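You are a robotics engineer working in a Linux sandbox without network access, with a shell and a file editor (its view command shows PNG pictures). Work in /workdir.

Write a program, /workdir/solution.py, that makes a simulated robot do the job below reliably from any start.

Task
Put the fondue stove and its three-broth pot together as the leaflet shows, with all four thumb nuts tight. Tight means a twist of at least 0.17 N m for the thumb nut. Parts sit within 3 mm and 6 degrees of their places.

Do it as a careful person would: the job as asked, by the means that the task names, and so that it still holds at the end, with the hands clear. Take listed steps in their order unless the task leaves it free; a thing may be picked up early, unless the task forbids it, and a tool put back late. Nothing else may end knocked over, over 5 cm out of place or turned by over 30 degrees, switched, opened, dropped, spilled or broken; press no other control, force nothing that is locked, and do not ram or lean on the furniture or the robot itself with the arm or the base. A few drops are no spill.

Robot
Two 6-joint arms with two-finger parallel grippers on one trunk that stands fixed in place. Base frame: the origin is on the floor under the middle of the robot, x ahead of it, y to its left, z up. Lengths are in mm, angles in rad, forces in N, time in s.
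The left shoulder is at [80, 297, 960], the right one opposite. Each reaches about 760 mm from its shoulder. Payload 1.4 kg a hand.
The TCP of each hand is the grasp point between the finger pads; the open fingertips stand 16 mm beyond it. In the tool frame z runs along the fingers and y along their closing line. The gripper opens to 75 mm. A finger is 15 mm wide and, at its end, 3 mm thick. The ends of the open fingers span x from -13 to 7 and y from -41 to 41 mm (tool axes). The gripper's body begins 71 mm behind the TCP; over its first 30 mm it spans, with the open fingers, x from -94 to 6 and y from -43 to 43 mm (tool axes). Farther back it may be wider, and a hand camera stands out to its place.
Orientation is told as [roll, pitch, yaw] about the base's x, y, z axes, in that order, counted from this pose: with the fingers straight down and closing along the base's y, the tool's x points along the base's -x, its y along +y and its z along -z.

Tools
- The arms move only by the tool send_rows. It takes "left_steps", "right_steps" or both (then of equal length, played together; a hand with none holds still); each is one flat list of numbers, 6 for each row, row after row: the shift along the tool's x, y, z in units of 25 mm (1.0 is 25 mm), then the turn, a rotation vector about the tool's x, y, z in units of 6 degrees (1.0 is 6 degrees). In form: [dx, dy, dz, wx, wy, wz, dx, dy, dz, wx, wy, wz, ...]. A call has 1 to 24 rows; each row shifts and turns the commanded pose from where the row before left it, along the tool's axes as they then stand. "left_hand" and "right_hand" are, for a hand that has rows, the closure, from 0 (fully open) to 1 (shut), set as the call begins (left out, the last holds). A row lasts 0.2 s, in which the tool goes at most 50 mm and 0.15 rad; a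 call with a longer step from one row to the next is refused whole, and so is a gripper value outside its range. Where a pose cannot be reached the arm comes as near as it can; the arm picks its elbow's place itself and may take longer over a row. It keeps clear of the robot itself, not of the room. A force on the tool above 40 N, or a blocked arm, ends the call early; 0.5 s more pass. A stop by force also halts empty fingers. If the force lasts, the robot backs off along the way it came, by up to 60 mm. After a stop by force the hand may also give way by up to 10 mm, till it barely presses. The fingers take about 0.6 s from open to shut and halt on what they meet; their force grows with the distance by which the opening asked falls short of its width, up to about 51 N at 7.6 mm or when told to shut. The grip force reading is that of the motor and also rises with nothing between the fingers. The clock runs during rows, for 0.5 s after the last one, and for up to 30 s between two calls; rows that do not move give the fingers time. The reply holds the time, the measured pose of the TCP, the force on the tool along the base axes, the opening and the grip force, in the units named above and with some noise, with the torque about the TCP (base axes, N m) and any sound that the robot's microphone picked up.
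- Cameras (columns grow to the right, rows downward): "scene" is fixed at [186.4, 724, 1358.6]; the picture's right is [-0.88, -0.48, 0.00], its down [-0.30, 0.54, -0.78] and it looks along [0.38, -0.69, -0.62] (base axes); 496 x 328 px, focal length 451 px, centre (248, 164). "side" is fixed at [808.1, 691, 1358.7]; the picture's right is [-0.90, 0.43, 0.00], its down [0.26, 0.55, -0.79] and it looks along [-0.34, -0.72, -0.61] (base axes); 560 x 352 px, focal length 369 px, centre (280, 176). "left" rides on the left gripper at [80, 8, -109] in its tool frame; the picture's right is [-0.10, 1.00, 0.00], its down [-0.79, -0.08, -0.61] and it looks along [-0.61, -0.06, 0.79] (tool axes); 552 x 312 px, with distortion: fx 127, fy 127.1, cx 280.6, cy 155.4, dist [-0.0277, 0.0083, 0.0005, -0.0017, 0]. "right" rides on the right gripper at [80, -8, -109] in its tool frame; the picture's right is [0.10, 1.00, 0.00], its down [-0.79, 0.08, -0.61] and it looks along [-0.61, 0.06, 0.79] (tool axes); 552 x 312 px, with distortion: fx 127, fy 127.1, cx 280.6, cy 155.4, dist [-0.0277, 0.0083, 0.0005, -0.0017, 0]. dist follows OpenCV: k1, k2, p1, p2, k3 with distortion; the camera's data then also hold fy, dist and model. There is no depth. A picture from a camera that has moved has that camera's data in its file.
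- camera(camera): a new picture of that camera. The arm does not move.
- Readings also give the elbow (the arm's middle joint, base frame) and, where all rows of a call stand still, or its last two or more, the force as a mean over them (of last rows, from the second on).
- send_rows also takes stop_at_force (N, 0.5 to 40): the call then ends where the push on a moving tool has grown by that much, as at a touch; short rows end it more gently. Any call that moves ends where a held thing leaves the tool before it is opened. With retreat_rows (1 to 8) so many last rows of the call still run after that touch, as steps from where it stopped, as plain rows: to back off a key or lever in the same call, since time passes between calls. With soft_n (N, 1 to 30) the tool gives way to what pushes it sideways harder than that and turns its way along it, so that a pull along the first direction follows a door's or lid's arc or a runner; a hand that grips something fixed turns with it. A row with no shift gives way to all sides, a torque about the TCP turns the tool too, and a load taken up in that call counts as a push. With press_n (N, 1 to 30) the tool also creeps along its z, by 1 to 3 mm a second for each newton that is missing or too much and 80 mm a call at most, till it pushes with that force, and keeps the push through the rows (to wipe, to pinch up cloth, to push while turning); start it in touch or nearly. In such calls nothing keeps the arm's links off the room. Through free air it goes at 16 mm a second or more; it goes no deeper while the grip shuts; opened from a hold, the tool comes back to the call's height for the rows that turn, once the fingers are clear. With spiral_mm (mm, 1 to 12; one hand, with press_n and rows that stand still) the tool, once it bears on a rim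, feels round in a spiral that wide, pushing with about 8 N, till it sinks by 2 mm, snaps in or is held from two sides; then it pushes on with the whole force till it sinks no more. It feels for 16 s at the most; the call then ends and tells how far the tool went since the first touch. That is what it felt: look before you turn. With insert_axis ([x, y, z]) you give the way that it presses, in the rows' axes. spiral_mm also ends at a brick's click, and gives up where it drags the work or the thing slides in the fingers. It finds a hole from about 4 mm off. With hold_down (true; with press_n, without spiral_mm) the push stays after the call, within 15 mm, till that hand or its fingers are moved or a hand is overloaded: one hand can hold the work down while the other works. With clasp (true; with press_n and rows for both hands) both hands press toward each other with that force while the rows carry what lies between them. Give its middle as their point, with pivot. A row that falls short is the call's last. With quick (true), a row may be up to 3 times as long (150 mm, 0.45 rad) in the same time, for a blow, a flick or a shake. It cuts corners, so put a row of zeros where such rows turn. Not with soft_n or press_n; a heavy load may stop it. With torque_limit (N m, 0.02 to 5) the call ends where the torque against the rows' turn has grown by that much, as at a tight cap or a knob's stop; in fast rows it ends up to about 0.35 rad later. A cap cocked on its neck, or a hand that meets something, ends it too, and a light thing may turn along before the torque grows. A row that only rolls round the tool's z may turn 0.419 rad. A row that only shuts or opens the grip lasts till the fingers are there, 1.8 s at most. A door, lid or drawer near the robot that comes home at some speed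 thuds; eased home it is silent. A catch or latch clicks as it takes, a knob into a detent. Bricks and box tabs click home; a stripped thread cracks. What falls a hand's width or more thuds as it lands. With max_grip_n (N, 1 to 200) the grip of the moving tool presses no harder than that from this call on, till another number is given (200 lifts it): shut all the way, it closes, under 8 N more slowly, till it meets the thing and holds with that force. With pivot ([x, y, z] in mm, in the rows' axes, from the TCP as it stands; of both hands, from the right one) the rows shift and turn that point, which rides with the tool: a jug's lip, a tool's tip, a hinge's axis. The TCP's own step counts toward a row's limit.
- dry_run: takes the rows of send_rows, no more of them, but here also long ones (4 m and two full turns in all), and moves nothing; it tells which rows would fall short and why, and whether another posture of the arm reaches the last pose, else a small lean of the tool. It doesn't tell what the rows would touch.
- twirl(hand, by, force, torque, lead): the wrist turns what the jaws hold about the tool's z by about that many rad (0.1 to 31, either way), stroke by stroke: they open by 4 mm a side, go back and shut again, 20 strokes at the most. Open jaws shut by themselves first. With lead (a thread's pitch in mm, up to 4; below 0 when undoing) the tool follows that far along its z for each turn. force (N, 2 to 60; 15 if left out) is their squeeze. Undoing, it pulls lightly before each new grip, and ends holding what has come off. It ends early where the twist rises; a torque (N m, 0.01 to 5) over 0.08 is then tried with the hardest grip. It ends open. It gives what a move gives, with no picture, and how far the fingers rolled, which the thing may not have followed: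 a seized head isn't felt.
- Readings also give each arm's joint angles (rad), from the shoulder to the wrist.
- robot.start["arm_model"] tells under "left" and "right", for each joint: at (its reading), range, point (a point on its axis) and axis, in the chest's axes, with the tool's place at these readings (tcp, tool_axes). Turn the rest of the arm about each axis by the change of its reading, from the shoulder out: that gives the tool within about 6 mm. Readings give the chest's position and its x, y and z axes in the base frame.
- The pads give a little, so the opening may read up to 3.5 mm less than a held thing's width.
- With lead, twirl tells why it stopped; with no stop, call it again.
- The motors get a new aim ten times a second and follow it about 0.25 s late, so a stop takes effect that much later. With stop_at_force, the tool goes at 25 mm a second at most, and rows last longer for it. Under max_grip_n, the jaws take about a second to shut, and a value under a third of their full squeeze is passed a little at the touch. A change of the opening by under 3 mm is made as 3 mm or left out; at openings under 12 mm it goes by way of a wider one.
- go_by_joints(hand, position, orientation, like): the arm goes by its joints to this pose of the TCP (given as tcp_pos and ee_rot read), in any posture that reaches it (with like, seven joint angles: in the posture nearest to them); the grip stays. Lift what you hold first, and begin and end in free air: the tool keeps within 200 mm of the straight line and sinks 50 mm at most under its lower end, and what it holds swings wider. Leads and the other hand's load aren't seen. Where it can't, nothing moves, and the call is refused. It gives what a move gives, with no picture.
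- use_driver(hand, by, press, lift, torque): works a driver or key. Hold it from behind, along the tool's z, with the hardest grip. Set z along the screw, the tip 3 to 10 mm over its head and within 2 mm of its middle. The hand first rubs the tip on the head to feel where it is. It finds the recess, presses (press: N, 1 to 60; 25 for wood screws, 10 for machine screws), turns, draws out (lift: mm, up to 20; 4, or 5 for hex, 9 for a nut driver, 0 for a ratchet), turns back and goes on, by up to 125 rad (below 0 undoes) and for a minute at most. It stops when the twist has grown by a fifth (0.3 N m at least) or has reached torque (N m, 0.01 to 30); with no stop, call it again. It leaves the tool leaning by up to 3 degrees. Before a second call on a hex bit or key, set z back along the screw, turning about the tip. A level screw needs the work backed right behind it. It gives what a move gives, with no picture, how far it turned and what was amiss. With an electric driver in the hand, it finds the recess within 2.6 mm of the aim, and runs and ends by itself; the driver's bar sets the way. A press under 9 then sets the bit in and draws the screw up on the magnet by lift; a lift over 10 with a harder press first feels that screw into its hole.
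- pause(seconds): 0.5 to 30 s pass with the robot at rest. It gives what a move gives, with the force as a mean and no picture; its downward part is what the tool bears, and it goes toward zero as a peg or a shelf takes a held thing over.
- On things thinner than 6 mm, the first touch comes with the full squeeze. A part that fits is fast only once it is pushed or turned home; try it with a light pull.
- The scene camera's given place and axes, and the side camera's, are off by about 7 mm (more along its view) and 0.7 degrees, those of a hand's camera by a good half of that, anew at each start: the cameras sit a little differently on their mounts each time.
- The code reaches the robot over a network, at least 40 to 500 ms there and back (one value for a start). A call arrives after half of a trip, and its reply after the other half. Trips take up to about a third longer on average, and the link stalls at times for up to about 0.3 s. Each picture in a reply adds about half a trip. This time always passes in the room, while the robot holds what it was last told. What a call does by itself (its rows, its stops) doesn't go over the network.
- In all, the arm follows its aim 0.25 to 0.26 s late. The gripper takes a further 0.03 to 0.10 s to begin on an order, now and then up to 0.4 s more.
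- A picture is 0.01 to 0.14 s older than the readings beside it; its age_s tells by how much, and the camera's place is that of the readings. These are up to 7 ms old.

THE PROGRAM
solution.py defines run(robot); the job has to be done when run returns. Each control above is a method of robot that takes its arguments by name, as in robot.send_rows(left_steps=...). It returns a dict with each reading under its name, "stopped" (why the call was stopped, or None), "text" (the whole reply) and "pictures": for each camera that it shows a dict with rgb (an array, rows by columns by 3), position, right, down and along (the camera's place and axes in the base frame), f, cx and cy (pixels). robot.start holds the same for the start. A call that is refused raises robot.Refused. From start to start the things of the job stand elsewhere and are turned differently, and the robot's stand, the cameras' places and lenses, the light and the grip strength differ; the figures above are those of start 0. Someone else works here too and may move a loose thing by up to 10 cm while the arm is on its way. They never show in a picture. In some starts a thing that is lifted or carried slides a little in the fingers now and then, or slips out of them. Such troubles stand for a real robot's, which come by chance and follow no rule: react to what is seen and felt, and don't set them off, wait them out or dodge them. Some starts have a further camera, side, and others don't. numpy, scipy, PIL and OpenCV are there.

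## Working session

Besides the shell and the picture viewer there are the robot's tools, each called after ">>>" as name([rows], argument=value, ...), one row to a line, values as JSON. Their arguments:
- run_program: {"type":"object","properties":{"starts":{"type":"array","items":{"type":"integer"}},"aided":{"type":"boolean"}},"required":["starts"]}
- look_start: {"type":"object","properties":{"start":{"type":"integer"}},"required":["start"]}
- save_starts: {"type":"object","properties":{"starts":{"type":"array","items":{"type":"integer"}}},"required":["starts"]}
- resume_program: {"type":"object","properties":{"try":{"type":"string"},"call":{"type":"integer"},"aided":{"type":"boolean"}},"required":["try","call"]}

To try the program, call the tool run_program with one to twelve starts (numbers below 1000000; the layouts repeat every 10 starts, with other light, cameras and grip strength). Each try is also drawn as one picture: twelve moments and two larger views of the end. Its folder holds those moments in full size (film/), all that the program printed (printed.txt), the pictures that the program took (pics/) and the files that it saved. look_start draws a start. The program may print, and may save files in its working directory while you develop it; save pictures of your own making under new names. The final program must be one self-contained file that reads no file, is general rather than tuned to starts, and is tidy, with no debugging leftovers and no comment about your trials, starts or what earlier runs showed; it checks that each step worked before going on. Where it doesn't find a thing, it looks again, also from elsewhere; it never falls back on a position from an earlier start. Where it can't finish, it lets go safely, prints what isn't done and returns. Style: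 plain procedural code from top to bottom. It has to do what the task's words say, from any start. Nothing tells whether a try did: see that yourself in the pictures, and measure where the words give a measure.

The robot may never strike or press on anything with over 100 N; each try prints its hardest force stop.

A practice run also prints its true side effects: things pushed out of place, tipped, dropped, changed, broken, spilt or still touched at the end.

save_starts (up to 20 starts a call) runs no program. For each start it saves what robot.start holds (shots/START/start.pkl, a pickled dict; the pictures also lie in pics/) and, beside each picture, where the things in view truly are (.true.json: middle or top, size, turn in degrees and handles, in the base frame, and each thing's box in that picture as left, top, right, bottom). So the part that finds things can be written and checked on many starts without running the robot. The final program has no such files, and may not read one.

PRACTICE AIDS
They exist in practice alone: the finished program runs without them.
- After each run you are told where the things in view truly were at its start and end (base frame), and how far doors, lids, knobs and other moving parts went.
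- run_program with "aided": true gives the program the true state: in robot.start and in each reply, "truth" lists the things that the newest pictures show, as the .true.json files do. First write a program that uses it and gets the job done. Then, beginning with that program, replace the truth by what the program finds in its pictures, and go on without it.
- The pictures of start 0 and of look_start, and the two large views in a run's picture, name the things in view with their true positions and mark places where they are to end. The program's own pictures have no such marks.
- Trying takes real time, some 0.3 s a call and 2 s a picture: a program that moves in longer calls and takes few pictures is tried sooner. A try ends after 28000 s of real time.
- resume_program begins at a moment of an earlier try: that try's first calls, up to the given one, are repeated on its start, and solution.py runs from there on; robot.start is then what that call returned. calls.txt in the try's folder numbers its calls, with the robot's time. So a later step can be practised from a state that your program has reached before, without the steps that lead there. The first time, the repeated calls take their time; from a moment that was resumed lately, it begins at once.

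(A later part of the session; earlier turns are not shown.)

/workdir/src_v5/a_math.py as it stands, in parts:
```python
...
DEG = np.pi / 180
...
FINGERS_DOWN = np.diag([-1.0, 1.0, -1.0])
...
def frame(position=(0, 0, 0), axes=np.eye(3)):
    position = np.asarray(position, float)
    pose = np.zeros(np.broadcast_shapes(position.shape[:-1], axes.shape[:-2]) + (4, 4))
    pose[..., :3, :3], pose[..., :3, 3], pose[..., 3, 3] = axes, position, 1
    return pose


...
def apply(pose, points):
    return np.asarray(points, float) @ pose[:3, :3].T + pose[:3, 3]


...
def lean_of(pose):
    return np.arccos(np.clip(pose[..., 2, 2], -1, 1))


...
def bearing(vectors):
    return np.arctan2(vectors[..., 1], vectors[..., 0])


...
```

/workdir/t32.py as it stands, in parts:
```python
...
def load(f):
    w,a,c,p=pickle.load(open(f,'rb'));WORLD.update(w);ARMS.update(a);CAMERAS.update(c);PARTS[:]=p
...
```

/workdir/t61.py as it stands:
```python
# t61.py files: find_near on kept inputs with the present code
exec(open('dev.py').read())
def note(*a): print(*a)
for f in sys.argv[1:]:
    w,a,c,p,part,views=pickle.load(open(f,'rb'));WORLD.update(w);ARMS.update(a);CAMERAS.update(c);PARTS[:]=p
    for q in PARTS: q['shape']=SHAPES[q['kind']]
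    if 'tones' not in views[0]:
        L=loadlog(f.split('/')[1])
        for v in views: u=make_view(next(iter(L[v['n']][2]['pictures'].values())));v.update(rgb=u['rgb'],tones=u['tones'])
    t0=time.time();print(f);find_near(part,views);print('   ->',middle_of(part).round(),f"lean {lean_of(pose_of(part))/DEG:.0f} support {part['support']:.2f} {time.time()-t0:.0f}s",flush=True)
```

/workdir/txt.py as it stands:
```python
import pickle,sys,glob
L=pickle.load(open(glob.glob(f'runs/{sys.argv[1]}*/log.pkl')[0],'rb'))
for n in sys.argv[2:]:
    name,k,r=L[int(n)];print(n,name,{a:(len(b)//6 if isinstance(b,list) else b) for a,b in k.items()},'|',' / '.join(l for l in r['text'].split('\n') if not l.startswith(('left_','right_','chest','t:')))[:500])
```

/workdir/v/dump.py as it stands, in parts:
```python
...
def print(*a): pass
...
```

>>> run_program(starts=[84,85,86,87,88,89,90,91,96,99], aided=true)

```text
start 84: the program ran to its end; ended at 496 s after 218 calls; force stops 3, the hardest at 47 N; side effects: none; picture: runs/023_start84/film.png
truly, at the start (base frame, mm): steel drip dish middle [709.0, 278.0, 750.0], turned -140.0 degrees; black burner cup middle [446.0, -154.0, 754.0], turned 151.0 degrees; blue fuel tin middle [418.0, -66.0, 759.0], turned -93.0 degrees; brass flame cover middle [417.0, 43.0, 749.0], turned 143.0 degrees; snuffer lid middle [507.0, 316.0, 751.0], turned -3.0 degrees; wooden leg middle [509.0, 64.0, 780.0], turned 66.0 degrees; wooden leg middle [518.0, 115.0, 780.0], turned -93.0 degrees; wooden leg middle [403.0, 246.0, 780.0], turned -168.0 degrees; wooden leg middle [447.0, 313.0, 780.0], turned -31.0 degrees; black support ring middle [678.0, 98.0, 745.0], turned -81.0 degrees; red enamel pot middle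 [666.0, -356.0, 785.0], turned 96.0 degrees; three-way divider middle [468.0, -453.0, 788.0], turned 88.0 degrees; splash guard middle [497.0, -296.0, 751.0], turned -89.0 degrees; thumb nut middle [400.0, 332.0, 746.0], turned 149.0 degrees; thumb nut middle [384.0, 149.0, 746.0], turned -81.0 degrees; thumb nut middle [531.0, 165.0, 746.0], turned -5.0 degrees
truly, at the end (base frame, mm): steel drip dish middle [709.0, 278.0, 750.0], turned -140.0 degrees; black burner cup middle [421.0, -166.0, 754.0], turned 156.0 degrees; blue fuel tin middle [433.0, -106.0, 759.0], turned -29.0 degrees; brass flame cover middle [417.0, 43.0, 749.0], turned 143.0 degrees; snuffer lid middle [507.0, 316.0, 751.0], turned -3.0 degrees; wooden leg middle [509.0, 64.0, 780.0], turned 66.0 degrees; wooden leg middle [445.0, 119.0, 750.0], turned 96.0 degrees; wooden leg middle [403.0, 246.0, 780.0], turned -168.0 degrees; wooden leg middle [545.0, 122.0, 750.0], turned -105.0 degrees; black support ring middle [681.0, 97.0, 745.0], turned -131.0 degrees; red enamel pot middle [666.0, -356.0, 785.0], turned 96.0 degrees; three-way divider middle [468.0, -453.0, 788.0], turned 88.0 degrees; splash guard middle [497.0, -296.0, 751.0], turned -89.0 degrees; thumb nut middle [403.0, 331.0, 746.0], turned 146.0 degrees; thumb nut middle [384.0, 149.0, 746.0], turned -81.0 degrees; thumb nut middle [531.0, 166.0, 746.0], turned -6.0 degrees
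Not done: dish, cup, tin, cover, snuffer, leg, leg, leg, leg, ring, nut, nut, nut, nut, pot, divider, guard
DEV calls 219 pics 62 real 1568 cpu 298

start 85: the program ran to its end; ended at 735 s after 258 calls; force stops 0; side effects: none; picture: runs/023_start85/film.png
truly, at the start (base frame, mm): steel drip dish middle [635.0, 243.0, 750.0], turned -175.0 degrees; black burner cup middle [442.0, -219.0, 754.0], turned 155.0 degrees; blue fuel tin middle [501.0, 93.0, 759.0], turned 24.0 degrees; brass flame cover middle [504.0, 9.0, 749.0], turned -103.0 degrees; snuffer lid middle [416.0, 78.0, 751.0], turned -92.0 degrees; wooden leg middle [421.0, 154.0, 780.0], turned -40.0 degrees; wooden leg middle [511.0, 230.0, 780.0], turned -72.0 degrees; wooden leg middle [381.0, 212.0, 780.0], turned -160.0 degrees; wooden leg middle [597.0, 160.0, 780.0], turned 16.0 degrees; black support ring middle [662.0, 46.0, 745.0], turned -90.0 degrees; red enamel pot middle [682.0, -437.0, 785.0], turned 92.0 degrees; three-way divider middle [494.0, -532.0, 788.0], turned -87.0 degrees; splash guard middle [507.0, -364.0, 751.0], turned 4.0 degrees; thumb nut middle [430.0, 223.0, 746.0], turned -164.0 degrees; thumb nut middle [368.0, -152.0, 746.0], turned -163.0 degrees; thumb nut middle [363.0, 2.0, 746.0], turned 66.0 degrees
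truly, at the end (base frame, mm): steel drip dish middle [635.0, 243.0, 750.0], turned -175.0 degrees; black burner cup middle [390.0, -249.0, 754.0], turned 153.0 degrees; blue fuel tin middle [500.0, 99.0, 759.0], turned 24.0 degrees; brass flame cover middle [504.0, 9.0, 749.0], turned -103.0 degrees; snuffer lid middle [416.0, 78.0, 751.0], turned -92.0 degrees; wooden leg middle [423.0, -40.0, 780.0], turned -30.0 degrees; wooden leg middle [511.0, 230.0, 780.0], turned -72.0 degrees; wooden leg middle [381.0, 212.0, 780.0], turned -160.0 degrees; wooden leg middle [597.0, 160.0, 780.0], turned 16.0 degrees; black support ring middle [662.0, 46.0, 745.0], turned -90.0 degrees; red enamel pot middle [682.0, -437.0, 785.0], turned 92.0 degrees; three-way divider middle [546.0, -502.0, 788.0], turned 11.0 degrees; splash guard middle [488.0, -377.0, 751.0], turned 20.0 degrees; thumb nut middle [430.0, 223.0, 746.0], turned -164.0 degrees; thumb nut middle [379.0, -384.0, 753.0], turned -99.0 degrees; thumb nut middle [415.0, -299.0, 746.0], turned -90.0 degrees
Not done: dish, cup, tin, cover, snuffer, leg, leg, leg, leg, ring, nut, nut, nut, nut, pot, divider, guard
DEV calls 259 pics 87 real 2290 cpu 487

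start 86: the program ran to its end; ended at 919 s after 306 calls; force stops 3, the hardest at 62 N; side effects: none; picture: runs/023_start86/film.png
truly, at the start (base frame, mm): steel drip dish middle [577.0, 315.0, 750.0], turned 117.0 degrees; black burner cup middle [347.0, -124.0, 754.0], turned -80.0 degrees; blue fuel tin middle [325.0, -11.0, 759.0], turned -124.0 degrees; brass flame cover middle [423.0, 300.0, 749.0], turned 11.0 degrees; snuffer lid middle [309.0, 161.0, 751.0], turned -79.0 degrees; wooden leg middle [372.0, 201.0, 780.0], turned 23.0 degrees; wooden leg middle [429.0, 228.0, 780.0], turned -112.0 degrees; wooden leg middle [376.0, 83.0, 780.0], turned 104.0 degrees; wooden leg middle [373.0, 147.0, 780.0], turned 142.0 degrees; black support ring middle [598.0, 145.0, 745.0], turned -88.0 degrees; red enamel pot middle [583.0, -242.0, 785.0], turned -3.0 degrees; three-way divider middle [305.0, -435.0, 788.0], turned 104.0 degrees; splash guard middle [362.0, -246.0, 751.0], turned -90.0 degrees; thumb nut middle [303.0, 356.0, 746.0], turned -45.0 degrees; thumb nut middle [388.0, 367.0, 746.0], turned 45.0 degrees; thumb nut middle [455.0, 178.0, 746.0], turned 86.0 degrees
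truly, at the end (base frame, mm): steel drip dish middle [431.0, -84.0, 803.0], turned 48.0 degrees; black burner cup middle [431.0, -18.0, 783.0], turned 95.0 degrees; blue fuel tin middle [325.0, -11.0, 759.0], turned -124.0 degrees; brass flame cover middle [426.0, 21.0, 767.0], turned 11.0 degrees; snuffer lid middle [309.0, 161.0, 751.0], turned -79.0 degrees; wooden leg middle [372.0, 201.0, 780.0], turned 23.0 degrees; wooden leg middle [429.0, 228.0, 780.0], turned -112.0 degrees; wooden leg middle [376.0, 83.0, 780.0], turned 104.0 degrees; wooden leg middle [373.0, 147.0, 780.0], turned 142.0 degrees; black support ring middle [598.0, 145.0, 745.0], turned -88.0 degrees; red enamel pot middle [511.0, 110.0, 797.0], turned 5.0 degrees; three-way divider middle [305.0, -435.0, 788.0], turned 104.0 degrees; splash guard middle [362.0, -246.0, 751.0], turned -90.0 degrees; thumb nut middle [476.0, 120.0, 747.0], turned -33.0 degrees; thumb nut middle [392.0, 367.0, 746.0], turned 45.0 degrees; thumb nut middle [455.0, 178.0, 746.0], turned 86.0 degrees
Not done: dish, cup, tin, cover, snuffer, leg, leg, leg, leg, ring, nut, nut, nut, nut, pot, divider, guard
DEV calls 307 pics 103 real 2603 cpu 619

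start 87: the program ran to its end; ended at 991 s after 343 calls; force stops 0; side effects: none; picture: runs/023_start87/film.png
truly, at the start (base frame, mm): steel drip dish middle [742.0, 328.0, 750.0], turned 112.0 degrees; black burner cup middle [441.0, -103.0, 754.0], turned -94.0 degrees; blue fuel tin middle [531.0, 147.0, 759.0], turned 105.0 degrees; brass flame cover middle [438.0, 33.0, 749.0], turned 7.0 degrees; snuffer lid middle [417.0, 135.0, 751.0], turned -75.0 degrees; wooden leg middle [553.0, 372.0, 780.0], turned 166.0 degrees; wooden leg middle [529.0, 253.0, 780.0], turned -50.0 degrees; wooden leg middle [462.0, 295.0, 780.0], turned -140.0 degrees; wooden leg middle [406.0, 339.0, 780.0], turned 118.0 degrees; black support ring middle [683.0, 143.0, 745.0], turned -96.0 degrees; red enamel pot middle [717.0, -310.0, 785.0], turned -91.0 degrees; three-way divider middle [463.0, -397.0, 788.0], turned -88.0 degrees; splash guard middle [459.0, -232.0, 751.0], turned -85.0 degrees; thumb nut middle [492.0, 367.0, 746.0], turned -151.0 degrees; thumb nut middle [429.0, 232.0, 746.0], turned 4.0 degrees; thumb nut middle [593.0, 327.0, 746.0], turned 103.0 degrees
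truly, at the end (base frame, mm): steel drip dish middle [650.0, 94.0, 760.0], turned 72.0 degrees; black burner cup middle [441.0, -103.0, 754.0], turned -94.0 degrees; blue fuel tin middle [475.0, 165.0, 765.0], turned -116.0 degrees; brass flame cover middle [390.0, 53.0, 749.0], turned 6.0 degrees; snuffer lid middle [417.0, 135.0, 751.0], turned -75.0 degrees; wooden leg middle [553.0, 372.0, 780.0], turned 166.0 degrees; wooden leg middle [529.0, 253.0, 780.0], turned -50.0 degrees; wooden leg middle [462.0, 295.0, 780.0], turned -140.0 degrees; wooden leg middle [406.0, 339.0, 780.0], turned 118.0 degrees; black support ring middle [683.0, 143.0, 745.0], turned -96.0 degrees; red enamel pot middle [717.0, -310.0, 785.0], turned -91.0 degrees; three-way divider middle [463.0, -397.0, 788.0], turned -88.0 degrees; splash guard middle [565.0, -93.0, 813.0], turned -43.0 degrees; thumb nut middle [547.0, 162.0, 752.0], turned -176.0 degrees; thumb nut middle [469.0, 208.0, 753.0], turned -29.0 degrees; thumb nut middle [593.0, 327.0, 746.0], turned 103.0 degrees
Not done: dish, cup, tin, cover, snuffer, leg, leg, leg, leg, ring, nut, nut, nut, nut, pot, divider, guard
DEV calls 344 pics 117 real 2714 cpu 680

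start 88: the program ran to its end; ended at 831 s after 316 calls; force stops 0; side effects: none; picture: runs/023_start88/film.png
truly, at the start (base frame, mm): steel drip dish middle [787.0, 295.0, 750.0], turned 12.0 degrees; black burner cup middle [428.0, -116.0, 754.0], turned 69.0 degrees; blue fuel tin middle [437.0, -22.0, 759.0], turned 110.0 degrees; brass flame cover middle [431.0, 62.0, 749.0], turned -90.0 degrees; snuffer lid middle [483.0, 282.0, 751.0], turned -47.0 degrees; wooden leg middle [555.0, 271.0, 780.0], turned -43.0 degrees; wooden leg middle [416.0, 304.0, 780.0], turned -163.0 degrees; wooden leg middle [664.0, 292.0, 780.0], turned -82.0 degrees; wooden leg middle [417.0, 189.0, 780.0], turned 123.0 degrees; black support ring middle [708.0, 136.0, 745.0], turned 178.0 degrees; red enamel pot middle [705.0, -261.0, 785.0], turned -89.0 degrees; three-way divider middle [500.0, -401.0, 788.0], turned -62.0 degrees; splash guard middle [471.0, -245.0, 751.0], turned -90.0 degrees; thumb nut middle [512.0, 109.0, 746.0], turned -42.0 degrees; thumb nut middle [606.0, 299.0, 746.0], turned 69.0 degrees; thumb nut middle [411.0, 122.0, 746.0], turned 95.0 degrees
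truly, at the end (base frame, mm): steel drip dish middle [787.0, 295.0, 750.0], turned 12.0 degrees; black burner cup middle [430.0, -116.0, 754.0], turned -177.0 degrees; blue fuel tin middle [417.0, -26.0, 759.0], turned 80.0 degrees; brass flame cover middle [430.0, 58.0, 749.0], turned -89.0 degrees; snuffer lid middle [483.0, 282.0, 751.0], turned -47.0 degrees; wooden leg middle [555.0, 271.0, 780.0], turned -43.0 degrees; wooden leg middle [416.0, 304.0, 780.0], turned -163.0 degrees; wooden leg middle [664.0, 292.0, 780.0], turned -82.0 degrees; wooden leg middle [408.0, 241.0, 750.0], turned -171.0 degrees; black support ring middle [708.0, 136.0, 745.0], turned 178.0 degrees; red enamel pot middle [642.0, -314.0, 785.0], turned -92.0 degrees; three-way divider middle [500.0, -401.0, 788.0], turned -62.0 degrees; splash guard middle [527.0, -225.0, 751.0], turned 176.0 degrees; thumb nut middle [565.0, 224.0, 746.0], turned -128.0 degrees; thumb nut middle [606.0, 299.0, 746.0], turned 69.0 degrees; thumb nut middle [571.0, 67.0, 746.0], turned 166.0 degrees
Not done: dish, cup, tin, cover, snuffer, leg, leg, leg, leg, ring, nut, nut, nut, nut, pot, divider, guard
DEV calls 317 pics 98 real 2446 cpu 512

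start 89: the program ran to its end; ended at 601 s after 236 calls; force stops 2, the hardest at 42 N; side effects: none; picture: runs/023_start89/film.png
truly, at the start (base frame, mm): steel drip dish middle [515.0, 261.0, 750.0], turned -164.0 degrees; black burner cup middle [307.0, -159.0, 754.0], turned -10.0 degrees; blue fuel tin middle [342.0, -75.0, 759.0], turned -82.0 degrees; brass flame cover middle [293.0, 15.0, 749.0], turned 154.0 degrees; snuffer lid middle [338.0, 107.0, 751.0], turned -111.0 degrees; wooden leg middle [345.0, 232.0, 780.0], turned -97.0 degrees; wooden leg middle [656.0, 265.0, 780.0], turned -107.0 degrees; wooden leg middle [678.0, 219.0, 780.0], turned -113.0 degrees; wooden leg middle [280.0, 321.0, 780.0], turned 148.0 degrees; black support ring middle [536.0, 98.0, 745.0], turned -97.0 degrees; red enamel pot middle [612.0, -405.0, 785.0], turned -85.0 degrees; three-way divider middle [355.0, -451.0, 788.0], turned -107.0 degrees; splash guard middle [337.0, -289.0, 751.0], turned -88.0 degrees; thumb nut middle [403.0, 133.0, 746.0], turned -153.0 degrees; thumb nut middle [338.0, 299.0, 746.0], turned 158.0 degrees; thumb nut middle [400.0, 41.0, 746.0], turned 27.0 degrees
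truly, at the end (base frame, mm): steel drip dish middle [515.0, 261.0, 750.0], turned -164.0 degrees; black burner cup middle [391.0, -104.0, 764.0], turned -79.0 degrees; blue fuel tin middle [340.0, -76.0, 759.0], turned -66.0 degrees; brass flame cover middle [292.0, 15.0, 749.0], turned 154.0 degrees; snuffer lid middle [325.0, 97.0, 751.0], turned 118.0 degrees; wooden leg middle [345.0, 232.0, 780.0], turned -97.0 degrees; wooden leg middle [656.0, 265.0, 780.0], turned -107.0 degrees; wooden leg middle [678.0, 219.0, 780.0], turned -113.0 degrees; wooden leg middle [280.0, 321.0, 780.0], turned 148.0 degrees; black support ring middle [536.0, 98.0, 745.0], turned -97.0 degrees; red enamel pot middle [612.0, -405.0, 785.0], turned -85.0 degrees; three-way divider middle [352.0, -57.0, 803.0], turned 31.0 degrees; splash guard middle [337.0, -289.0, 751.0], turned -88.0 degrees; thumb nut middle [284.0, 156.0, 746.0], turned -136.0 degrees; thumb nut middle [338.0, 299.0, 746.0], turned 158.0 degrees; thumb nut middle [350.0, -26.0, 746.0], turned 34.0 degrees
Not done: dish, cup, tin, cover, snuffer, leg, leg, leg, leg, ring, nut, nut, nut, nut, pot, divider, guard
DEV calls 237 pics 72 real 2080 cpu 452

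start 90: the program ran to its end; ended at 1081 s after 365 calls; force stops 0; side effects: none; picture: runs/023_start90/film.png
truly, at the start (base frame, mm): steel drip dish middle [661.0, 322.0, 750.0], turned 44.0 degrees; black burner cup middle [381.0, -110.0, 754.0], turned -90.0 degrees; blue fuel tin middle [309.0, -24.0, 759.0], turned 147.0 degrees; brass flame cover middle [391.0, 14.0, 749.0], turned -92.0 degrees; snuffer lid middle [375.0, 148.0, 751.0], turned -119.0 degrees; wooden leg middle [473.0, 276.0, 780.0], turned 106.0 degrees; wooden leg middle [423.0, 356.0, 780.0], turned -14.0 degrees; wooden leg middle [390.0, -49.0, 780.0], turned -88.0 degrees; wooden leg middle [362.0, 268.0, 780.0], turned 123.0 degrees; black support ring middle [637.0, 149.0, 745.0], turned 84.0 degrees; red enamel pot middle [590.0, -267.0, 785.0], turned -89.0 degrees; three-way divider middle [410.0, -416.0, 788.0], turned -95.0 degrees; splash guard middle [407.0, -236.0, 751.0], turned -97.0 degrees; thumb nut middle [424.0, 223.0, 746.0], turned -33.0 degrees; thumb nut middle [450.0, 79.0, 746.0], turned -178.0 degrees; thumb nut middle [490.0, 128.0, 746.0], turned 77.0 degrees
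truly, at the end (base frame, mm): steel drip dish middle [662.0, 322.0, 750.0], turned 44.0 degrees; black burner cup middle [378.0, -145.0, 754.0], turned -102.0 degrees; blue fuel tin middle [306.0, -24.0, 759.0], turned 146.0 degrees; brass flame cover middle [395.0, 54.0, 749.0], turned -95.0 degrees; snuffer lid middle [375.0, 148.0, 751.0], turned -119.0 degrees; wooden leg middle [473.0, 276.0, 780.0], turned 106.0 degrees; wooden leg middle [423.0, 356.0, 780.0], turned -14.0 degrees; wooden leg middle [314.0, 46.0, 750.0], turned -110.0 degrees; wooden leg middle [362.0, 268.0, 780.0], turned 123.0 degrees; black support ring middle [376.0, -152.0, 745.0], turned 7.0 degrees; red enamel pot middle [398.0, -7.0, 797.0], turned -36.0 degrees; three-way divider middle [410.0, -416.0, 788.0], turned -95.0 degrees; splash guard middle [582.0, 128.0, 751.0], turned -52.0 degrees; thumb nut middle [504.0, 28.0, 764.0], turned -112.0 degrees; thumb nut middle [496.0, 194.0, 746.0], turned 72.0 degrees; thumb nut middle [511.0, 230.0, 746.0], turned -14.0 degrees
Not done: dish, cup, tin, cover, snuffer, leg, leg, leg, leg, ring, nut, nut, nut, nut, pot, divider, guard
DEV calls 366 pics 124 real 2785 cpu 705

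start 91: the program ran to its end; ended at 1196 s after 412 calls; force stops 0; side effects: none; picture: runs/023_start91/film.png
truly, at the start (base frame, mm): steel drip dish middle [706.0, 379.0, 750.0], turned -95.0 degrees; black burner cup middle [435.0, -58.0, 754.0], turned -85.0 degrees; blue fuel tin middle [414.0, 35.0, 759.0], turned -111.0 degrees; brass flame cover middle [425.0, 131.0, 749.0], turned -98.0 degrees; snuffer lid middle [535.0, 259.0, 751.0], turned 82.0 degrees; wooden leg middle [459.0, 360.0, 780.0], turned -118.0 degrees; wooden leg middle [506.0, 407.0, 780.0], turned 105.0 degrees; wooden leg middle [516.0, 141.0, 780.0], turned -1.0 degrees; wooden leg middle [475.0, 202.0, 780.0], turned -37.0 degrees; black support ring middle [686.0, 198.0, 745.0], turned -79.0 degrees; red enamel pot middle [641.0, -247.0, 785.0], turned -90.0 degrees; three-way divider middle [398.0, -353.0, 788.0], turned 18.0 degrees; splash guard middle [449.0, -195.0, 751.0], turned -94.0 degrees; thumb nut middle [390.0, 435.0, 746.0], turned -101.0 degrees; thumb nut middle [506.0, 353.0, 746.0], turned 13.0 degrees; thumb nut middle [577.0, 326.0, 746.0], turned 120.0 degrees
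truly, at the end (base frame, mm): 
Not done: dish, cup, tin, cover, snuffer, leg, leg, leg, leg, ring, nut, nut, nut, nut, pot, divider, guard
DEV calls 413 pics 135 real 2811 cpu 656

start 96: the program ran to its end; ended at 539 s after 222 calls; force stops 4, the hardest at 42 N; side effects: none; picture: runs/023_start96/film.png
truly, at the start (base frame, mm): steel drip dish middle [577.0, 315.0, 750.0], turned 117.0 degrees; black burner cup middle [347.0, -124.0, 754.0], turned -80.0 degrees; blue fuel tin middle [325.0, -11.0, 759.0], turned -124.0 degrees; brass flame cover middle [423.0, 300.0, 749.0], turned 11.0 degrees; snuffer lid middle [309.0, 161.0, 751.0], turned -79.0 degrees; wooden leg middle [372.0, 201.0, 780.0], turned 23.0 degrees; wooden leg middle [429.0, 228.0, 780.0], turned -112.0 degrees; wooden leg middle [376.0, 83.0, 780.0], turned 104.0 degrees; wooden leg middle [373.0, 147.0, 780.0], turned 142.0 degrees; black support ring middle [598.0, 145.0, 745.0], turned -88.0 degrees; red enamel pot middle [583.0, -242.0, 785.0], turned -3.0 degrees; three-way divider middle [305.0, -435.0, 788.0], turned 104.0 degrees; splash guard middle [362.0, -246.0, 751.0], turned -90.0 degrees; thumb nut middle [303.0, 356.0, 746.0], turned -45.0 degrees; thumb nut middle [388.0, 367.0, 746.0], turned 45.0 degrees; thumb nut middle [455.0, 178.0, 746.0], turned 86.0 degrees
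truly, at the end (base frame, mm): steel drip dish middle [577.0, 315.0, 750.0], turned 117.0 degrees; black burner cup middle [347.0, -124.0, 754.0], turned -80.0 degrees; blue fuel tin middle [325.0, -11.0, 759.0], turned -124.0 degrees; brass flame cover middle [436.0, 17.0, 844.0], turned 11.0 degrees; snuffer lid middle [492.0, 350.0, 751.0], turned 37.0 degrees; wooden leg middle [372.0, 201.0, 780.0], turned 23.0 degrees; wooden leg middle [429.0, 228.0, 780.0], turned -112.0 degrees; wooden leg middle [376.0, 83.0, 780.0], turned 104.0 degrees; wooden leg middle [373.0, 147.0, 780.0], turned 142.0 degrees; black support ring middle [598.0, 145.0, 745.0], turned -88.0 degrees; red enamel pot middle [583.0, -242.0, 785.0], turned -3.0 degrees; three-way divider middle [416.0, -238.0, 766.0], turned -156.0 degrees; splash guard middle [365.0, -249.0, 751.0], turned -90.0 degrees; thumb nut middle [328.0, 359.0, 746.0], turned 87.0 degrees; thumb nut middle [388.0, 367.0, 746.0], turned 45.0 degrees; thumb nut middle [455.0, 178.0, 746.0], turned 86.0 degrees
Not done: dish, cup, tin, cover, snuffer, leg, leg, leg, leg, ring, nut, nut, nut, nut, pot, divider, guard
DEV calls 223 pics 66 real 1384 cpu 232

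start 99: the program ran to its end; ended at 881 s after 335 calls; force stops 2, the hardest at 47 N; side effects: none; picture: runs/023_start99/film.png
truly, at the start (base frame, mm): steel drip dish middle [515.0, 261.0, 750.0], turned -164.0 degrees; black burner cup middle [307.0, -159.0, 754.0], turned -10.0 degrees; blue fuel tin middle [342.0, -75.0, 759.0], turned -82.0 degrees; brass flame cover middle [293.0, 15.0, 749.0], turned 154.0 degrees; snuffer lid middle [338.0, 107.0, 751.0], turned -111.0 degrees; wooden leg middle [345.0, 232.0, 780.0], turned -97.0 degrees; wooden leg middle [656.0, 265.0, 780.0], turned -107.0 degrees; wooden leg middle [678.0, 219.0, 780.0], turned -113.0 degrees; wooden leg middle [280.0, 321.0, 780.0], turned 148.0 degrees; black support ring middle [536.0, 98.0, 745.0], turned -97.0 degrees; red enamel pot middle [612.0, -405.0, 785.0], turned -85.0 degrees; three-way divider middle [355.0, -451.0, 788.0], turned -107.0 degrees; splash guard middle [337.0, -289.0, 751.0], turned -88.0 degrees; thumb nut middle [403.0, 133.0, 746.0], turned -153.0 degrees; thumb nut middle [338.0, 299.0, 746.0], turned 158.0 degrees; thumb nut middle [400.0, 41.0, 746.0], turned 27.0 degrees
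truly, at the end (base frame, mm): steel drip dish middle [515.0, 261.0, 750.0], turned -164.0 degrees; black burner cup middle [307.0, -159.0, 754.0], turned -10.0 degrees; blue fuel tin middle [342.0, -75.0, 759.0], turned -82.0 degrees; brass flame cover middle [532.0, 31.0, 763.0], turned -113.0 degrees; snuffer lid middle [338.0, 107.0, 751.0], turned -111.0 degrees; wooden leg middle [395.0, 243.0, 758.0], turned 99.0 degrees; wooden leg middle [656.0, 265.0, 780.0], turned -107.0 degrees; wooden leg middle [678.0, 219.0, 780.0], turned -113.0 degrees; wooden leg middle [280.0, 321.0, 780.0], turned 148.0 degrees; black support ring middle [537.0, 98.0, 752.0], turned -136.0 degrees; red enamel pot middle [538.0, -309.0, 785.0], turned -108.0 degrees; three-way divider middle [355.0, -451.0, 788.0], turned -107.0 degrees; splash guard middle [337.0, -289.0, 751.0], turned -88.0 degrees; thumb nut middle [427.0, 107.0, 747.0], turned 16.0 degrees; thumb nut middle [338.0, 299.0, 746.0], turned 158.0 degrees; thumb nut middle [430.0, 247.0, 746.0], turned -116.0 degrees
Trouble in withdrawing: the left hand falls short
Not done: dish, cup, tin, cover, snuffer, leg, leg, leg, leg, ring, nut, nut, nut, nut, pot, divider, guard
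DEV calls 336 pics 110 real 2538 cpu 564
```

```bash
cd /workdir; for d in runs/023*; do echo "== $d"; grep -h "LAY\|LAID\|TOPPL\|TROUBLE\|STOP" $d/notes.txt | awk '/DROP/{exit} {print}' | head -0; awk '/ DROP /{exit} /LAID|TOPPL|TROUBLE|STOP/{print}' $d/notes.txt | sed 's/\.0//g; s/; the commanded.*//' | cut -c1-120; done
```

```text
== runs/023_start84
28 STOP stopped in row 2 (left hand): the force on the tool passed its limit at 42 N (the readings are from after the st
28 TROUBLE stopped in row 2 (left hand): the force on the tool passed its limit at 42 N (the readings are from after the
40 STOP stopped in row 2 (left hand): the force on the tool passed its limit at 41 N (the readings are from after the st
40 TROUBLE stopped in row 2 (left hand): the force on the tool passed its limit at 41 N (the readings are from after the
54 STOP stopped in row 1 (left hand): the force on the tool passed its limit at 47 N (the readings are from after the st
54 TROUBLE the grip on the nut is not right 
== runs/023_start85
42 LAID ([382, -140, 753], 90)
46 TOPPLE ([382, -140, 753], 90) right cost 1.1 tilt 20 z.way 03 y.way 10 side 1
59 TOPPLED ([398, -149, 746], 0)
83 LAID ([418, -290, 753], 90)
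88 TOPPLE ([418, -290, 753], 90) right cost 2.8 tilt 15 z.way 00 y.way 10 side 1
101 TOPPLED ([431, -267, 746], 0)
114 STOP stopped in row 17 (right hand): the held thing left the tool
114 TROUBLE a part slipped out of the right hand 
== runs/023_start86
39 LAID ([455, 178, 746], 0)
65 LAID ([468, 98, 753], 90)
69 TOPPLE ([468, 98, 753], 90) left cost 1.5 tilt 10 z.way 03 y.way 0.98 side 1
82 TOPPLED ([468, 98, 753], 90)
82 TOPPLE ([468, 98, 753], 90) left cost 3.1 tilt 15 z.way 09 y.way 0.94 side 1
97 TOPPLED ([468, 98, 753], 90)
97 TOPPLE ([468, 98, 753], 90) left cost 6 tilt 15 z.way 0.25 y.way 0.17 side 1
111 TOPPLED ([468, 98, 753], 90)
120 STOP stopped in row 1 (left hand): the force on the tool passed its limit at 62 N (the readings are from after the s
120 TROUBLE the grip on the nut is not right 
== runs/023_start87
39 LAID ([489, 88, 752], 90)
44 TOPPLE ([489, 88, 752], 90) right cost 3 tilt 45 z.way 0.64 y.way 0.41 side 1
59 TOPPLED ([497, 102, 753], 90)
59 TOPPLE ([497, 102, 753], 90) left cost 10.2 tilt 50 z.way 0.37 y.way 0.88 side -1
73 TOPPLED ([497, 102, 753], 90)
73 TOPPLE ([497, 102, 753], 90) left cost 5.4 tilt 30 z.way 0.38 y.way 0.64 side 1
86 TOPPLED ([497, 102, 753], 90)
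109 LAID ([497, 102, 753], 90)
113 TOPPLE ([497, 102, 753], 90) right cost 4.5 tilt 30 z.way 07 y.way 0.99 side 1
126 TOPPLED ([497, 102, 753], 90)
126 TOPPLE ([497, 102, 753], 90) right cost 7.6 tilt 15 z.way -04 y.way 0.98 side -1
130 TROUBLE the nut has moved 
155 LAID ([473, 206, 752], 90)
== runs/023_start88
41 LAID ([557, 205, 752], 90)
46 TOPPLE ([557, 205, 752], 90) left cost 3.9 tilt 25 z.way 0.35 y.way 0.57 side 1
60 TOPPLED ([565, 224, 746], 0)
83 LAID ([411, 122, 746], 0)
109 LAID ([571, 85, 753], 90)
114 TOPPLE ([571, 85, 753], 90) left cost 3.3 tilt 45 z.way 0.54 y.way 0.64 side 1
127 TOPPLED ([571, 67, 746], 0)
== runs/023_start89
25 TROUBLE the nut was not where it had been 
47 LAID ([284, 174, 752], 90)
51 TOPPLE ([284, 174, 752], 90) right cost 1.7 tilt 35 z.way -0.57 y.way 06 side 1
67 TOPPLED ([284, 156, 746], 180)
92 LAID ([284, 156, 746], 180)
== runs/023_start90
44 LAID ([450, 79, 746], 0)
68 LAID ([505, 214, 753], 90)
73 TOPPLE ([505, 214, 753], 90) left cost 2.9 tilt 20 z.way 0.34 y.way 00 side 1
88 TOPPLED ([511, 230, 746], 0)
112 LAID ([487, 166, 752], 90)
117 TOPPLE ([487, 166, 752], 90) left cost 1.6 tilt 20 z.way 03 y.way 0.99 side 1
130 TOPPLED ([496, 194, 746], 0)
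== runs/023_start91
42 LAID ([405, 340, 753], 90)
47 TOPPLE ([405, 340, 753], 90) left cost 1.6 tilt 45 z.way 0.45 y.way 0.78 side 1
62 TOPPLED ([405, 340, 752], 90)
62 TOPPLE ([405, 340, 752], 90) left cost 2.2 tilt 40 z.way -0.11 y.way 0.98 side 1
67 TROUBLE the nut has moved 
93 LAID ([405, 340, 752], 90)
97 TOPPLE ([405, 340, 752], 90) left cost 1.3 tilt 40 z.way 0.64 y.way 02 side 1
112 TOPPLED ([405, 340, 752], 90)
112 TOPPLE ([405, 340, 752], 90) left cost 3.1 tilt 40 z.way -0.60 y.way 0.34 side 1
119 TROUBLE the nut was not where it had been 
143 LAID ([405, 340, 752], 90)
148 TOPPLE ([405, 340, 752], 90) left cost 2.3 tilt 5 z.way -09 y.way 0.11 side 1
162 TOPPLED ([405, 340, 752], 90)
162 TOPPLE ([405, 340, 752], 90) left cost 2.4 tilt 35 z.way 0.44 y.way 0.64 side 1
175 TOPPLED ([405, 340, 752], 90)
175 TOPPLE ([405, 340, 752], 90) left cost 2.9 tilt 45 z.way -0.71 y.way 00 side 1
188 TOPPLED ([405, 340, 752], 90)
== runs/023_start96
41 LAID ([318, 332, 753], 90)
46 TOPPLE ([318, 332, 753], 90) left cost 1.2 tilt 5 z.way 02 y.way 0.98 side 1
59 TOPPLED ([328, 359, 746], 0)
62 TROUBLE the nut has moved 
76 STOP stopped in row 2 (left hand): the force on the tool passed its limit at 41 N (the readings are from after the st
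76 TROUBLE stopped in row 2 (left hand): the force on the tool passed its limit at 41 N (the readings are from after the
== runs/023_start99
39 LAID ([425, 218, 753], 90)
43 TOPPLE ([425, 218, 753], 90) left cost 3 tilt 35 z.way -01 y.way 10 side 1
58 TOPPLED ([430, 247, 746], 180)
82 LAID ([403, 133, 746], 0)
108 LAID ([418, 95, 752], 90)
112 TOPPLE ([418, 95, 752], 90) right cost 11.2 tilt 5 z.way -09 y.way 00 side 1
128 TOPPLED ([418, 95, 752], 90)
128 TOPPLE ([418, 95, 752], 90) right cost 1.8 tilt 35 z.way 0.57 y.way 09 side 1
141 TOPPLED ([426, 109, 746], 180)
```

```bash
cd /workdir; f(){ awk -v a=$2 -v b=$3 '$1>=a && $1<=b' runs/023_start$1/notes.txt | grep -v "regain\|find near" | sed 's/\. / /g; s/\.\]/]/g; s/\.0\b//g; s/; the commanded.*//' | cut -c1-170; }; echo == 86; f 86 62 121; echo == 91; f 91 40 98; echo == 84; f 84 17 56
```

```text
== 86
65  parked nut 0.89/31 [10.3 -2.6 5.2 -0 -0.1 0]
65 LAID ([468, 98, 753], 90)
69    finds nut 0.42 [467  98 746] 0; 0.59 [463 102 752] 90; 0.00 [  0   0 746] 0; 0.00 [  0   0 752] 90;
69    TRUE ([468, 98, 753], 90) believed [463 99 753] 90 True 0.91
69 TOPPLE ([468, 98, 753], 90) left cost 1.5 tilt 10 z.way 0.03 y.way 0.98 side 1
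71  hover nut 1.00/31 [0.9 0.5 1.2]
73  hover nut 0.91/34 [0.1 0.4 0.3]
74  at [-0.6 -0.9 0.1 -0 -0.1 0.1]
82    finds nut 0.69 [474 123 746] 0; 0.62 [471 123 752] 90; 0.00 [  0   0 746] 0; 0.00 [  0   0 752] 90;
82    TRUE ([468, 98, 753], 90) believed [473 123 746] 0 True 0.86
82 TOPPLED ([468, 98, 753], 90)
82 TOPPLE ([468, 98, 753], 90) left cost 3.1 tilt 15 z.way 0.09 y.way 0.94 side 1
84  hover nut 0.65/32 [-5.8 0.4 -6.4]
86  hover nut 0.57/35 [-1.2 0.9 -2.2]
89  at [0 0.2 0.3 -0 0 -0]
97    finds nut 0.67 [474 122 746] 0; 0.61 [470 125 752] 90; 0.00 [  0   0 746] 0; 0.00 [  0   0 752] 90;
97    TRUE ([468, 98, 753], 90) believed [473 123 746] 0 True 1.00
97 TOPPLED ([468, 98, 753], 90)
97 TOPPLE ([468, 98, 753], 90) left cost 6 tilt 15 z.way 0.25 y.way 0.17 side 1
99  hover nut 0.77/34 [-3.8 -4.6 -1.4]
102  hover nut 0.75/36 [-0.6 -1 -1.6]
103  at [-1.3 -0.7 -0.4 0.2 -0.1 -0.1]
111    finds nut 0.71 [473 122 746] 0; 0.59 [471 121 752] 90; 0.00 [  0   0 746] 0; 0.00 [  0   0 752] 90;
111    TRUE ([468, 98, 753], 90) believed [473 123 746] 0 True 1.00
111 TOPPLED ([468, 98, 753], 90)
111 LAY [384 370 746] ([388, 367, 746], 0) [315.2 346.7 752.1] left 2.8
113  hover nut 1.00/44 [0.1 -0.3 -0]
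115  hover nut 0.95/40 [-0.3 0 0]
119  at [1.7 -1 -0.9 0.1 0.2 -0.4]
120 STOP stopped in row 1 (left hand): the force on the tool passed its limit at 62 N (the readings are from after the stop)
120  width 29.6 0
120 TROUBLE the grip on the nut is not right 
== 91
42  parked nut 0.85/33 [-2 0.2 -2.1 0.2 0.5 -0.1]
42 LAID ([405, 340, 753], 90)
47    finds nut 0.41 [402 351 746] 0; 0.58 [398 348 752] 90; 0.00 [  0   0 746] 0; 0.54 [483 357 768] 78;
47    TRUE ([405, 340, 753], 90) believed [398 349 752] 90 True 0.80
47 TOPPLE ([405, 340, 753], 90) left cost 1.6 tilt 45 z.way 0.45 y.way 0.78 side 1
49  hover nut 1.00/43 [-0.2 0.1 0.9]
53  hover nut 0.98/42 [-0.4 0 0.5]
54  at [-0.1 -0.1 0.7 -0 -0.2 -0]
62    finds nut 0.72 [397 333 746] 0; 0.51 [394 333 752] 90; 0.47 [486 359 764] 32; 0.49 [485 358 766] 90;
62    TRUE ([405, 340, 752], 90) believed [396 332 746] 0 True 1.00
62 TOPPLED ([405, 340, 752], 90)
62 TOPPLE ([405, 340, 752], 90) left cost 2.2 tilt 40 z.way -0.11 y.way 0.98 side 1
64  hover nut 0.44/37 [-5.4 0.4 -11]
67  hover nut 0.41/39 [-0.2 0.3 -20]
67 TROUBLE the nut has moved 
70 LAY [571 338 746] ([577, 326, 746], 0) [399.1 241.2 752.1] left 5.8
72  hover nut 1.00/43 [0.2 -0.1 -0]
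74  hover nut 0.85/34 [-0.1 0 -0]
75  at [-1 0 -1.8 0.1 -0.2 0]
76  width 23.8 57.1
77  shut nut 0.89/26 [1.4 -0 1.5 -0.2 0.5 -0.1]
79  lifted nut 0.94/18 [1.4 -0 1.6 -0.2 0.5 -0.1] 23.8 [0.6, -0.6, -3.2]
93  parked nut 0.99/29 [2.6 -5 -1.2 -0.2 -0.1 0]
93 LAID ([405, 340, 752], 90)
97    finds nut 0.41 [404 248 746] 0; 0.62 [403 248 752] 90; 0.00 [  0   0 746] 0; 0.50 [484 361 766] 88;
97    TRUE ([405, 340, 752], 90) believed [402 248 752] 90 True 0.84
97 TOPPLE ([405, 340, 752], 90) left cost 1.3 tilt 40 z.way 0.64 y.way 0.02 side 1
== 84
17 survey bas50 pot42 rin67 tin63 cov57 cup63 snu55 dis45 gua38 leg61 leg56 leg55 leg51 nut62 nut60 nut55 nut54 div58
17 LAY [394 344 746] ([400, 332, 746], 0) [594 294.5 752.1] left 6.2
20  hover nut 0.99/38 [0.8 -0.5 -0]
24  hover nut 0.84/37 [-0.5 -0.3 -0]
28 STOP stopped in row 2 (left hand): the force on the tool passed its limit at 42 N (the readings are from after the stop)
28 TROUBLE stopped in row 2 (left hand): the force on the tool passed its limit at 42 N (the readings are from after the stop)
32 LAY [394 343 746] ([400, 332, 746], 0) [594 294.5 752.1] left 6.3
34  hover nut 1.00/40 [0.1 0.1 -0]
37  hover nut 0.84/37 [-0.1 -0.2 -0]
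40 STOP stopped in row 2 (left hand): the force on the tool passed its limit at 41 N (the readings are from after the stop)
40 TROUBLE stopped in row 2 (left hand): the force on the tool passed its limit at 41 N (the readings are from after the stop)
44 LAY [394 343 746] ([400, 332, 746], 0) [456.3 142.2 752.1] left 6.6
46  hover nut 0.99/40 [0.1 0.5 -0]
49  hover nut 0.92/37 [0 -0.7 -0]
53  at [2.4 -1.1 -0.9 0.1 0.5 0]
54 STOP stopped in row 1 (left hand): the force on the tool passed its limit at 47 N (the readings are from after the stop)
54  width 33.7 0.1
54 TROUBLE the grip on the nut is not right 
```

```bash
cd /workdir; export OMP_NUM_THREADS=1 OPENBLAS_NUM_THREADS=1; cat > t63.py <<'E'
# t63.py runs: all force stops: tool pose, force, camera place
exec(open('dev.py').read())
for pat in sys.argv[1:]:
  for d in sorted(glob.glob(f'runs/{pat}*')):
    L=pickle.load(open(d+'/log.pkl','rb'));S=pickle.load(open(d+'/seen.pkl','rb'))
    for n,(name,k,r) in enumerate(L):
        s=r.get('stopped') or ''
        if 'force on the tool' in s or 'block' in s:
            side='left' if 'left' in s.split(':')[0] else 'right'
            P=frame(r[side+'_tcp_pos'],Rotation.from_euler('xyz',r[side+'_ee_rot']).as_matrix()@FINGERS_DOWN)
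            m=max(j for j in S if j<n);T=S[m]['tool']
            print(d[5:],n,side[0],s.split(' at ')[-1][:5],'tcp',P[:3,3].round(),'course',round(bearing(P[:3,2])/DEG),'tilt',round(180-lean_of(P)/DEG),'F',np.round(r[side+'_ft_force']),'M',np.round(r[side+'_moment'],1),'cam',apply(P,(86.7,0,-117.7)).round(),'seen cam',apply(T,(86.7,0,-117.7)).round(),'tcp',T[:3,3].round())
E
python3 t63.py 023 022 021 | sed 's/\. / /g; s/\.\]/]/g; s/  */ /g'; python3 txt.py 023_start84 28 | cut -c1-700
```

```text
023_start84 28 l 42 N tcp [388 332 762] course -1 tilt 52 F [-9 -0 13] M [-0 0.2 0 ] cam [242 333 767] seen cam [241 344 782] tcp [387 344 774]
023_start84 40 l 41 N tcp [389 332 762] course -1 tilt 51 F [-10 -2 14] M [0.3 0.1 0.2] cam [243 333 767] seen cam [239 342 781] tcp [385 343 772]
023_start84 54 l 47 N tcp [393 332 762] course -1 tilt 52 F [ 0 0 -2] M [-0 0 0] cam [247 333 767] seen cam [241 343 782] tcp [387 343 773]
023_start86 120 l 62 N tcp [383 369 761] course 0 tilt 47 F [ 1 0 -2] M [-0 0 0] cam [237 368 777] seen cam [233 371 795] tcp [377 370 773]
023_start86 141 l 41 N tcp [420 302 759] course -42 tilt 35 F [-9 0 19] M [ 0.6 -0.4 0.2] cam [315 393 805] seen cam [308 397 837] tcp [415 309 789]
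023_start86 146 l 54 N tcp [418 302 760] course -45 tilt 36 F [-0 1 5] M [ 0.1 -0.1 0 ] cam [317 398 805] seen cam [315 400 825] tcp [416 306 774]
023_start89 124 r 41 N tcp [ 310 -163 755] course 102 tilt 22 F [ 0 -2 16] M [-0.1 0.5 0.1] cam [ 337 -285 831] seen cam [ 335 -289 871] tcp [ 314 -164 799]
023_start89 136 r 42 N tcp [ 315 -161 756] course 98 tilt 22 F [ 3 -2 20] M [-0.2 0.8 0.1] cam [ 340 -282 834] seen cam [ 344 -289 856] tcp [ 322 -164 784]
023_start96 76 l 41 N tcp [379 365 758] course 28 tilt 50 F [-10 -2 14] M [-0.3 -0.1 -0.2] cam [252 292 767] seen cam [250 293 782] tcp [377 366 773]
023_start96 140 l 41 N tcp [418 299 758] course -44 tilt 34 F [-6 0 18] M [ 0.6 -0.4 0.3] cam [317 393 807] seen cam [309 395 836] tcp [415 306 790]
023_start96 147 l 42 N tcp [413 302 758] course -46 tilt 35 F [-3 5 17] M [-0.3 0.6 -0.2] cam [316 401 805] seen cam [314 400 830] tcp [413 307 775]
023_start96 174 l 40 N tcp [407 301 758] course -46 tilt 35 F [-9 -0 20] M [ 0.5 -0.4 0.3] cam [310 401 804] seen cam [315 407 829] tcp [409 307 778]
023_start99 301 l 42 N tcp [278 22 756] course -122 tilt 39 F [-2 6 14] M [-0.2 -0.5 0.2] cam [348 145 792] seen cam [362 144 824] tcp [291 21 789]
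023_start99 306 l 47 N tcp [279 21 757] course -124 tilt 37 F [0 2 6] M [-0.1 -0.2 0.1] cam [352 140 799] seen cam [354 144 808] tcp [285 22 767]
022_start72 506 l 40 N tcp [676 61 883] course -48 tilt 69 F [-6 1 0] M [-0 -0 0] cam [581 165 845] seen cam [601 205 835] tcp [678 84 863]
021_start52 1224 l 40 N tcp [551 60 874] course -67 tilt 42 F [4 0 4] M [ 0.1 0.1 -0.1] cam [496 193 902] seen cam [515 217 902] tcp [544 79 867]
28 send_rows {'left_steps': 2} | left joints allow a turn about the tool's z of: [1.92, -2.094] / stops so far: 1, the hardest at 42 N / stopped in row 2 (left hand): the force on the tool passed its limit at 42 N (the readings are from after the stop); the commanded pose is now the measured one
```

```bash
cd /workdir; export OMP_NUM_THREADS=1 OPENBLAS_NUM_THREADS=1; cat > t64.py <<'E'
# t64.py run side a b: readings and summed row shifts (base axes)
exec(open('dev.py').read())
L=pickle.load(open(glob.glob(f'runs/{sys.argv[1]}*')[0]+'/log.pkl','rb'));side=sys.argv[2]
for n in range(int(sys.argv[3]),int(sys.argv[4])+1):
    name,k,r=L[n]
    if side+'_tcp_pos' not in r: continue
    A=Rotation.from_euler('xyz',r[side+'_ee_rot']).as_matrix()@FINGERS_DOWN;s=np.reshape(k.get(side+'_steps',[0]*6),(-1,6))
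    print(n,name[:5],len(s),'cmd',(A@s[:,:3].sum(0)*25).round(1),(A@s[:,3:].sum(0)*6).round(1),'tcp',r[side+'_tcp_pos'],f'tilt {180-np.arccos(A[2,2])/DEG:.1f}','F',r[side+'_ft_force'],r[side+'_gripper_width'])
E
python3 t64.py 023_start84 left 19 28; python3 t64.py 023_start86 left 113 120; python3 t64.py 023_start86 left 136 146;  awk '$1>=120 && $1<=146' runs/023_start86/notes.txt | cut -c1-120 | grep -v STOP
```

```text
19 send_ 14 cmd [ 79.3  75.7 -93.7] [  0.2 -45.7  -0.1] tcp [386.4, 336.6, 804.7] tilt 51.5 F [-0.1, 0.4, 2.0] 42.2
21 send_ 4 cmd [  5.9  -1.8 -26.8] [-0.  -0.5  0.8] tcp [393.9, 333.1, 778.5] tilt 52.1 F [-1.3, 0.5, 1.9] 42.2
22 send_ 2 cmd [-0.5  1.3  2.6] [ 0.1 -0.4  0.3] tcp [396.3, 334.0, 782.1] tilt 52.7 F [1.0, -0.5, -2.5] 42.2
23 send_ 2 cmd [-3.7 -1.6 -5. ] [ 0.2  0.9 -1.2] tcp [393.3, 334.1, 778.7] tilt 52.1 F [-0.4, -0.5, 1.3] 42.2
25 send_ 3 cmd [ -1.2  -0.7 -16.1] [-0.3  0.1  0.9] tcp [387.8, 331.8, 761.4] tilt 51.2 F [-12.1, 2.7, 15.9] 41.8
26 send_ 2 cmd [ 3.1 -0.6  1.3] [-0.3 -0.6 -0.4] tcp [388.2, 331.6, 761.1] tilt 51.4 F [-22.8, 2.5, 30.0] 41.8
27 send_ 2 cmd [1.2 1.3 0.4] [ 0.3 -0.2  0.2] tcp [388.2, 331.8, 761.0] tilt 51.5 F [-24.3, 2.0, 31.4] 41.8
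28 send_ 2 cmd [1.3 1.4 0.4] [ 0.2 -0.1  0.4] tcp [387.6, 332.0, 761.6] tilt 51.6 F [-9.4, -0.3, 13.4] 41.8
114 send_ 4 cmd [  1.3   1.7 -27.9] [ 0.9 -0.4  0.7] tcp [382.3, 368.4, 776.0] tilt 46.6 F [-0.5, -0.2, 2.2] 41.8
116 send_ 3 cmd [ -1.1  -0.3 -16.2] [ 0.3 -0.   0.1] tcp [379.1, 365.9, 759.2] tilt 46.2 F [-12.3, -1.5, 19.9] 41.4
117 send_ 2 cmd [2.5 0.8 1.2] [ 0.3 -0.5 -1.1] tcp [379.1, 367.6, 759.4] tilt 46.4 F [-17.2, -5.2, 23.9] 41.1
118 send_ 2 cmd [0.7 0.3 0.2] [ 0.1 -0.1 -0.1] tcp [379.0, 367.7, 759.4] tilt 46.5 F [-18.8, -5.3, 25.9] 41.1
119 send_ 2 cmd [ 0.6  1.7 -0.1] [0.7 0.1 0.3] tcp [379.4, 367.4, 759.4] tilt 46.5 F [-21.4, -5.9, 28.0] 41.1
120 send_ 1 cmd [0. 0. 0.] [0. 0. 0.] tcp [382.7, 368.9, 760.6] tilt 47.1 F [1.3, 0.2, -2.2] 29.6
136 send_ 5 cmd [-2.6  2.  48. ] [0.1 0.2 0. ] tcp [422.7, 9.1, 918.0] tilt 36.8 F [-0.8, 0.7, -1.4] 74.7
137 send_ 15 cmd [  -5.6  293.3 -123.2] [ 0.7 -2.1 -0.3] tcp [419.3, 305.2, 789.9] tilt 36.5 F [0.6, 0.0, 1.1] 74.7
139 send_ 5 cmd [  0.3  -0.7 -39.1] [ 1.6  1.2 -2.2] tcp [419.8, 302.0, 757.4] tilt 34.8 F [-15.0, -0.1, 31.2] 73.6
140 send_ 2 cmd [-1.4  0.2 -3.7] [ 0.2 -0.1 -0.3] tcp [418.1, 301.7, 754.0] tilt 34.8 F [-14.2, 1.2, 32.8] 73.6
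141 send_ 2 cmd [-0.1 -0.  -1.8] [-0.   0.2 -0. ] tcp [419.8, 302.1, 758.6] tilt 35.0 F [-9.0, 0.3, 19.4] 74.4
142 go_by 1 cmd [0. 0. 0.] [0. 0. 0.] tcp [420.3, 302.0, 759.1] tilt 34.9 F [-10.3, 0.2, 18.3] 74.0
143 send_ 5 cmd [-0.4  0.1 46.8] [-0.   0.2 -0. ] tcp [424.9, 303.2, 801.0] tilt 35.5 F [-0.1, 0.0, -1.6] 74.7
144 send_ 2 cmd [  0.9   1.7 -29.3] [ 1.2 -0.9 -0.9] tcp [420.8, 303.7, 774.4] tilt 35.2 F [-0.2, 0.6, 1.1] 74.7
146 send_ 5 cmd [ -5.   -2.6 -32. ] [-1.7  0.2 -2. ] tcp [417.8, 302.3, 760.0] tilt 35.7 F [-0.3, 1.2, 4.7] 74.7
120  width 29.6 0.0
120 TROUBLE the grip on the nut is not right 
124 DROP cover on base [424.4 13.6 853.]
126  hover cover 0.89/87 [-0.5 0.1 0.]
128  hover cover 0.93/75 [0.3 -0.2 0.]
129  at [0. 0.7 -0.5 0.2 0.2 0.1]
130  width 56.6 50.8
131  shut cover 0.94/65 [0.5 -0.1 0.4 -0.1 -0.2 -0.3]
133  lifted cover 0.94/66 [0.4 -0.2 0.2 0.1 -0.2 -0.4] 56.6 [0.9, 1.0, -2.2]
138   regain cover 0.18 0.42
141 TROUBLE stopped in row 2 (left hand): the force on the tool passed its limit at 41 N (the readings are from after th
145   regain cover 0.14 0.42
146 TROUBLE2 stopped in row 5 (left hand): the force on the tool passed its limit at 54 N (the readings are from after t
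146 DROP cup on dish [591.7 295.6 846.7]
```

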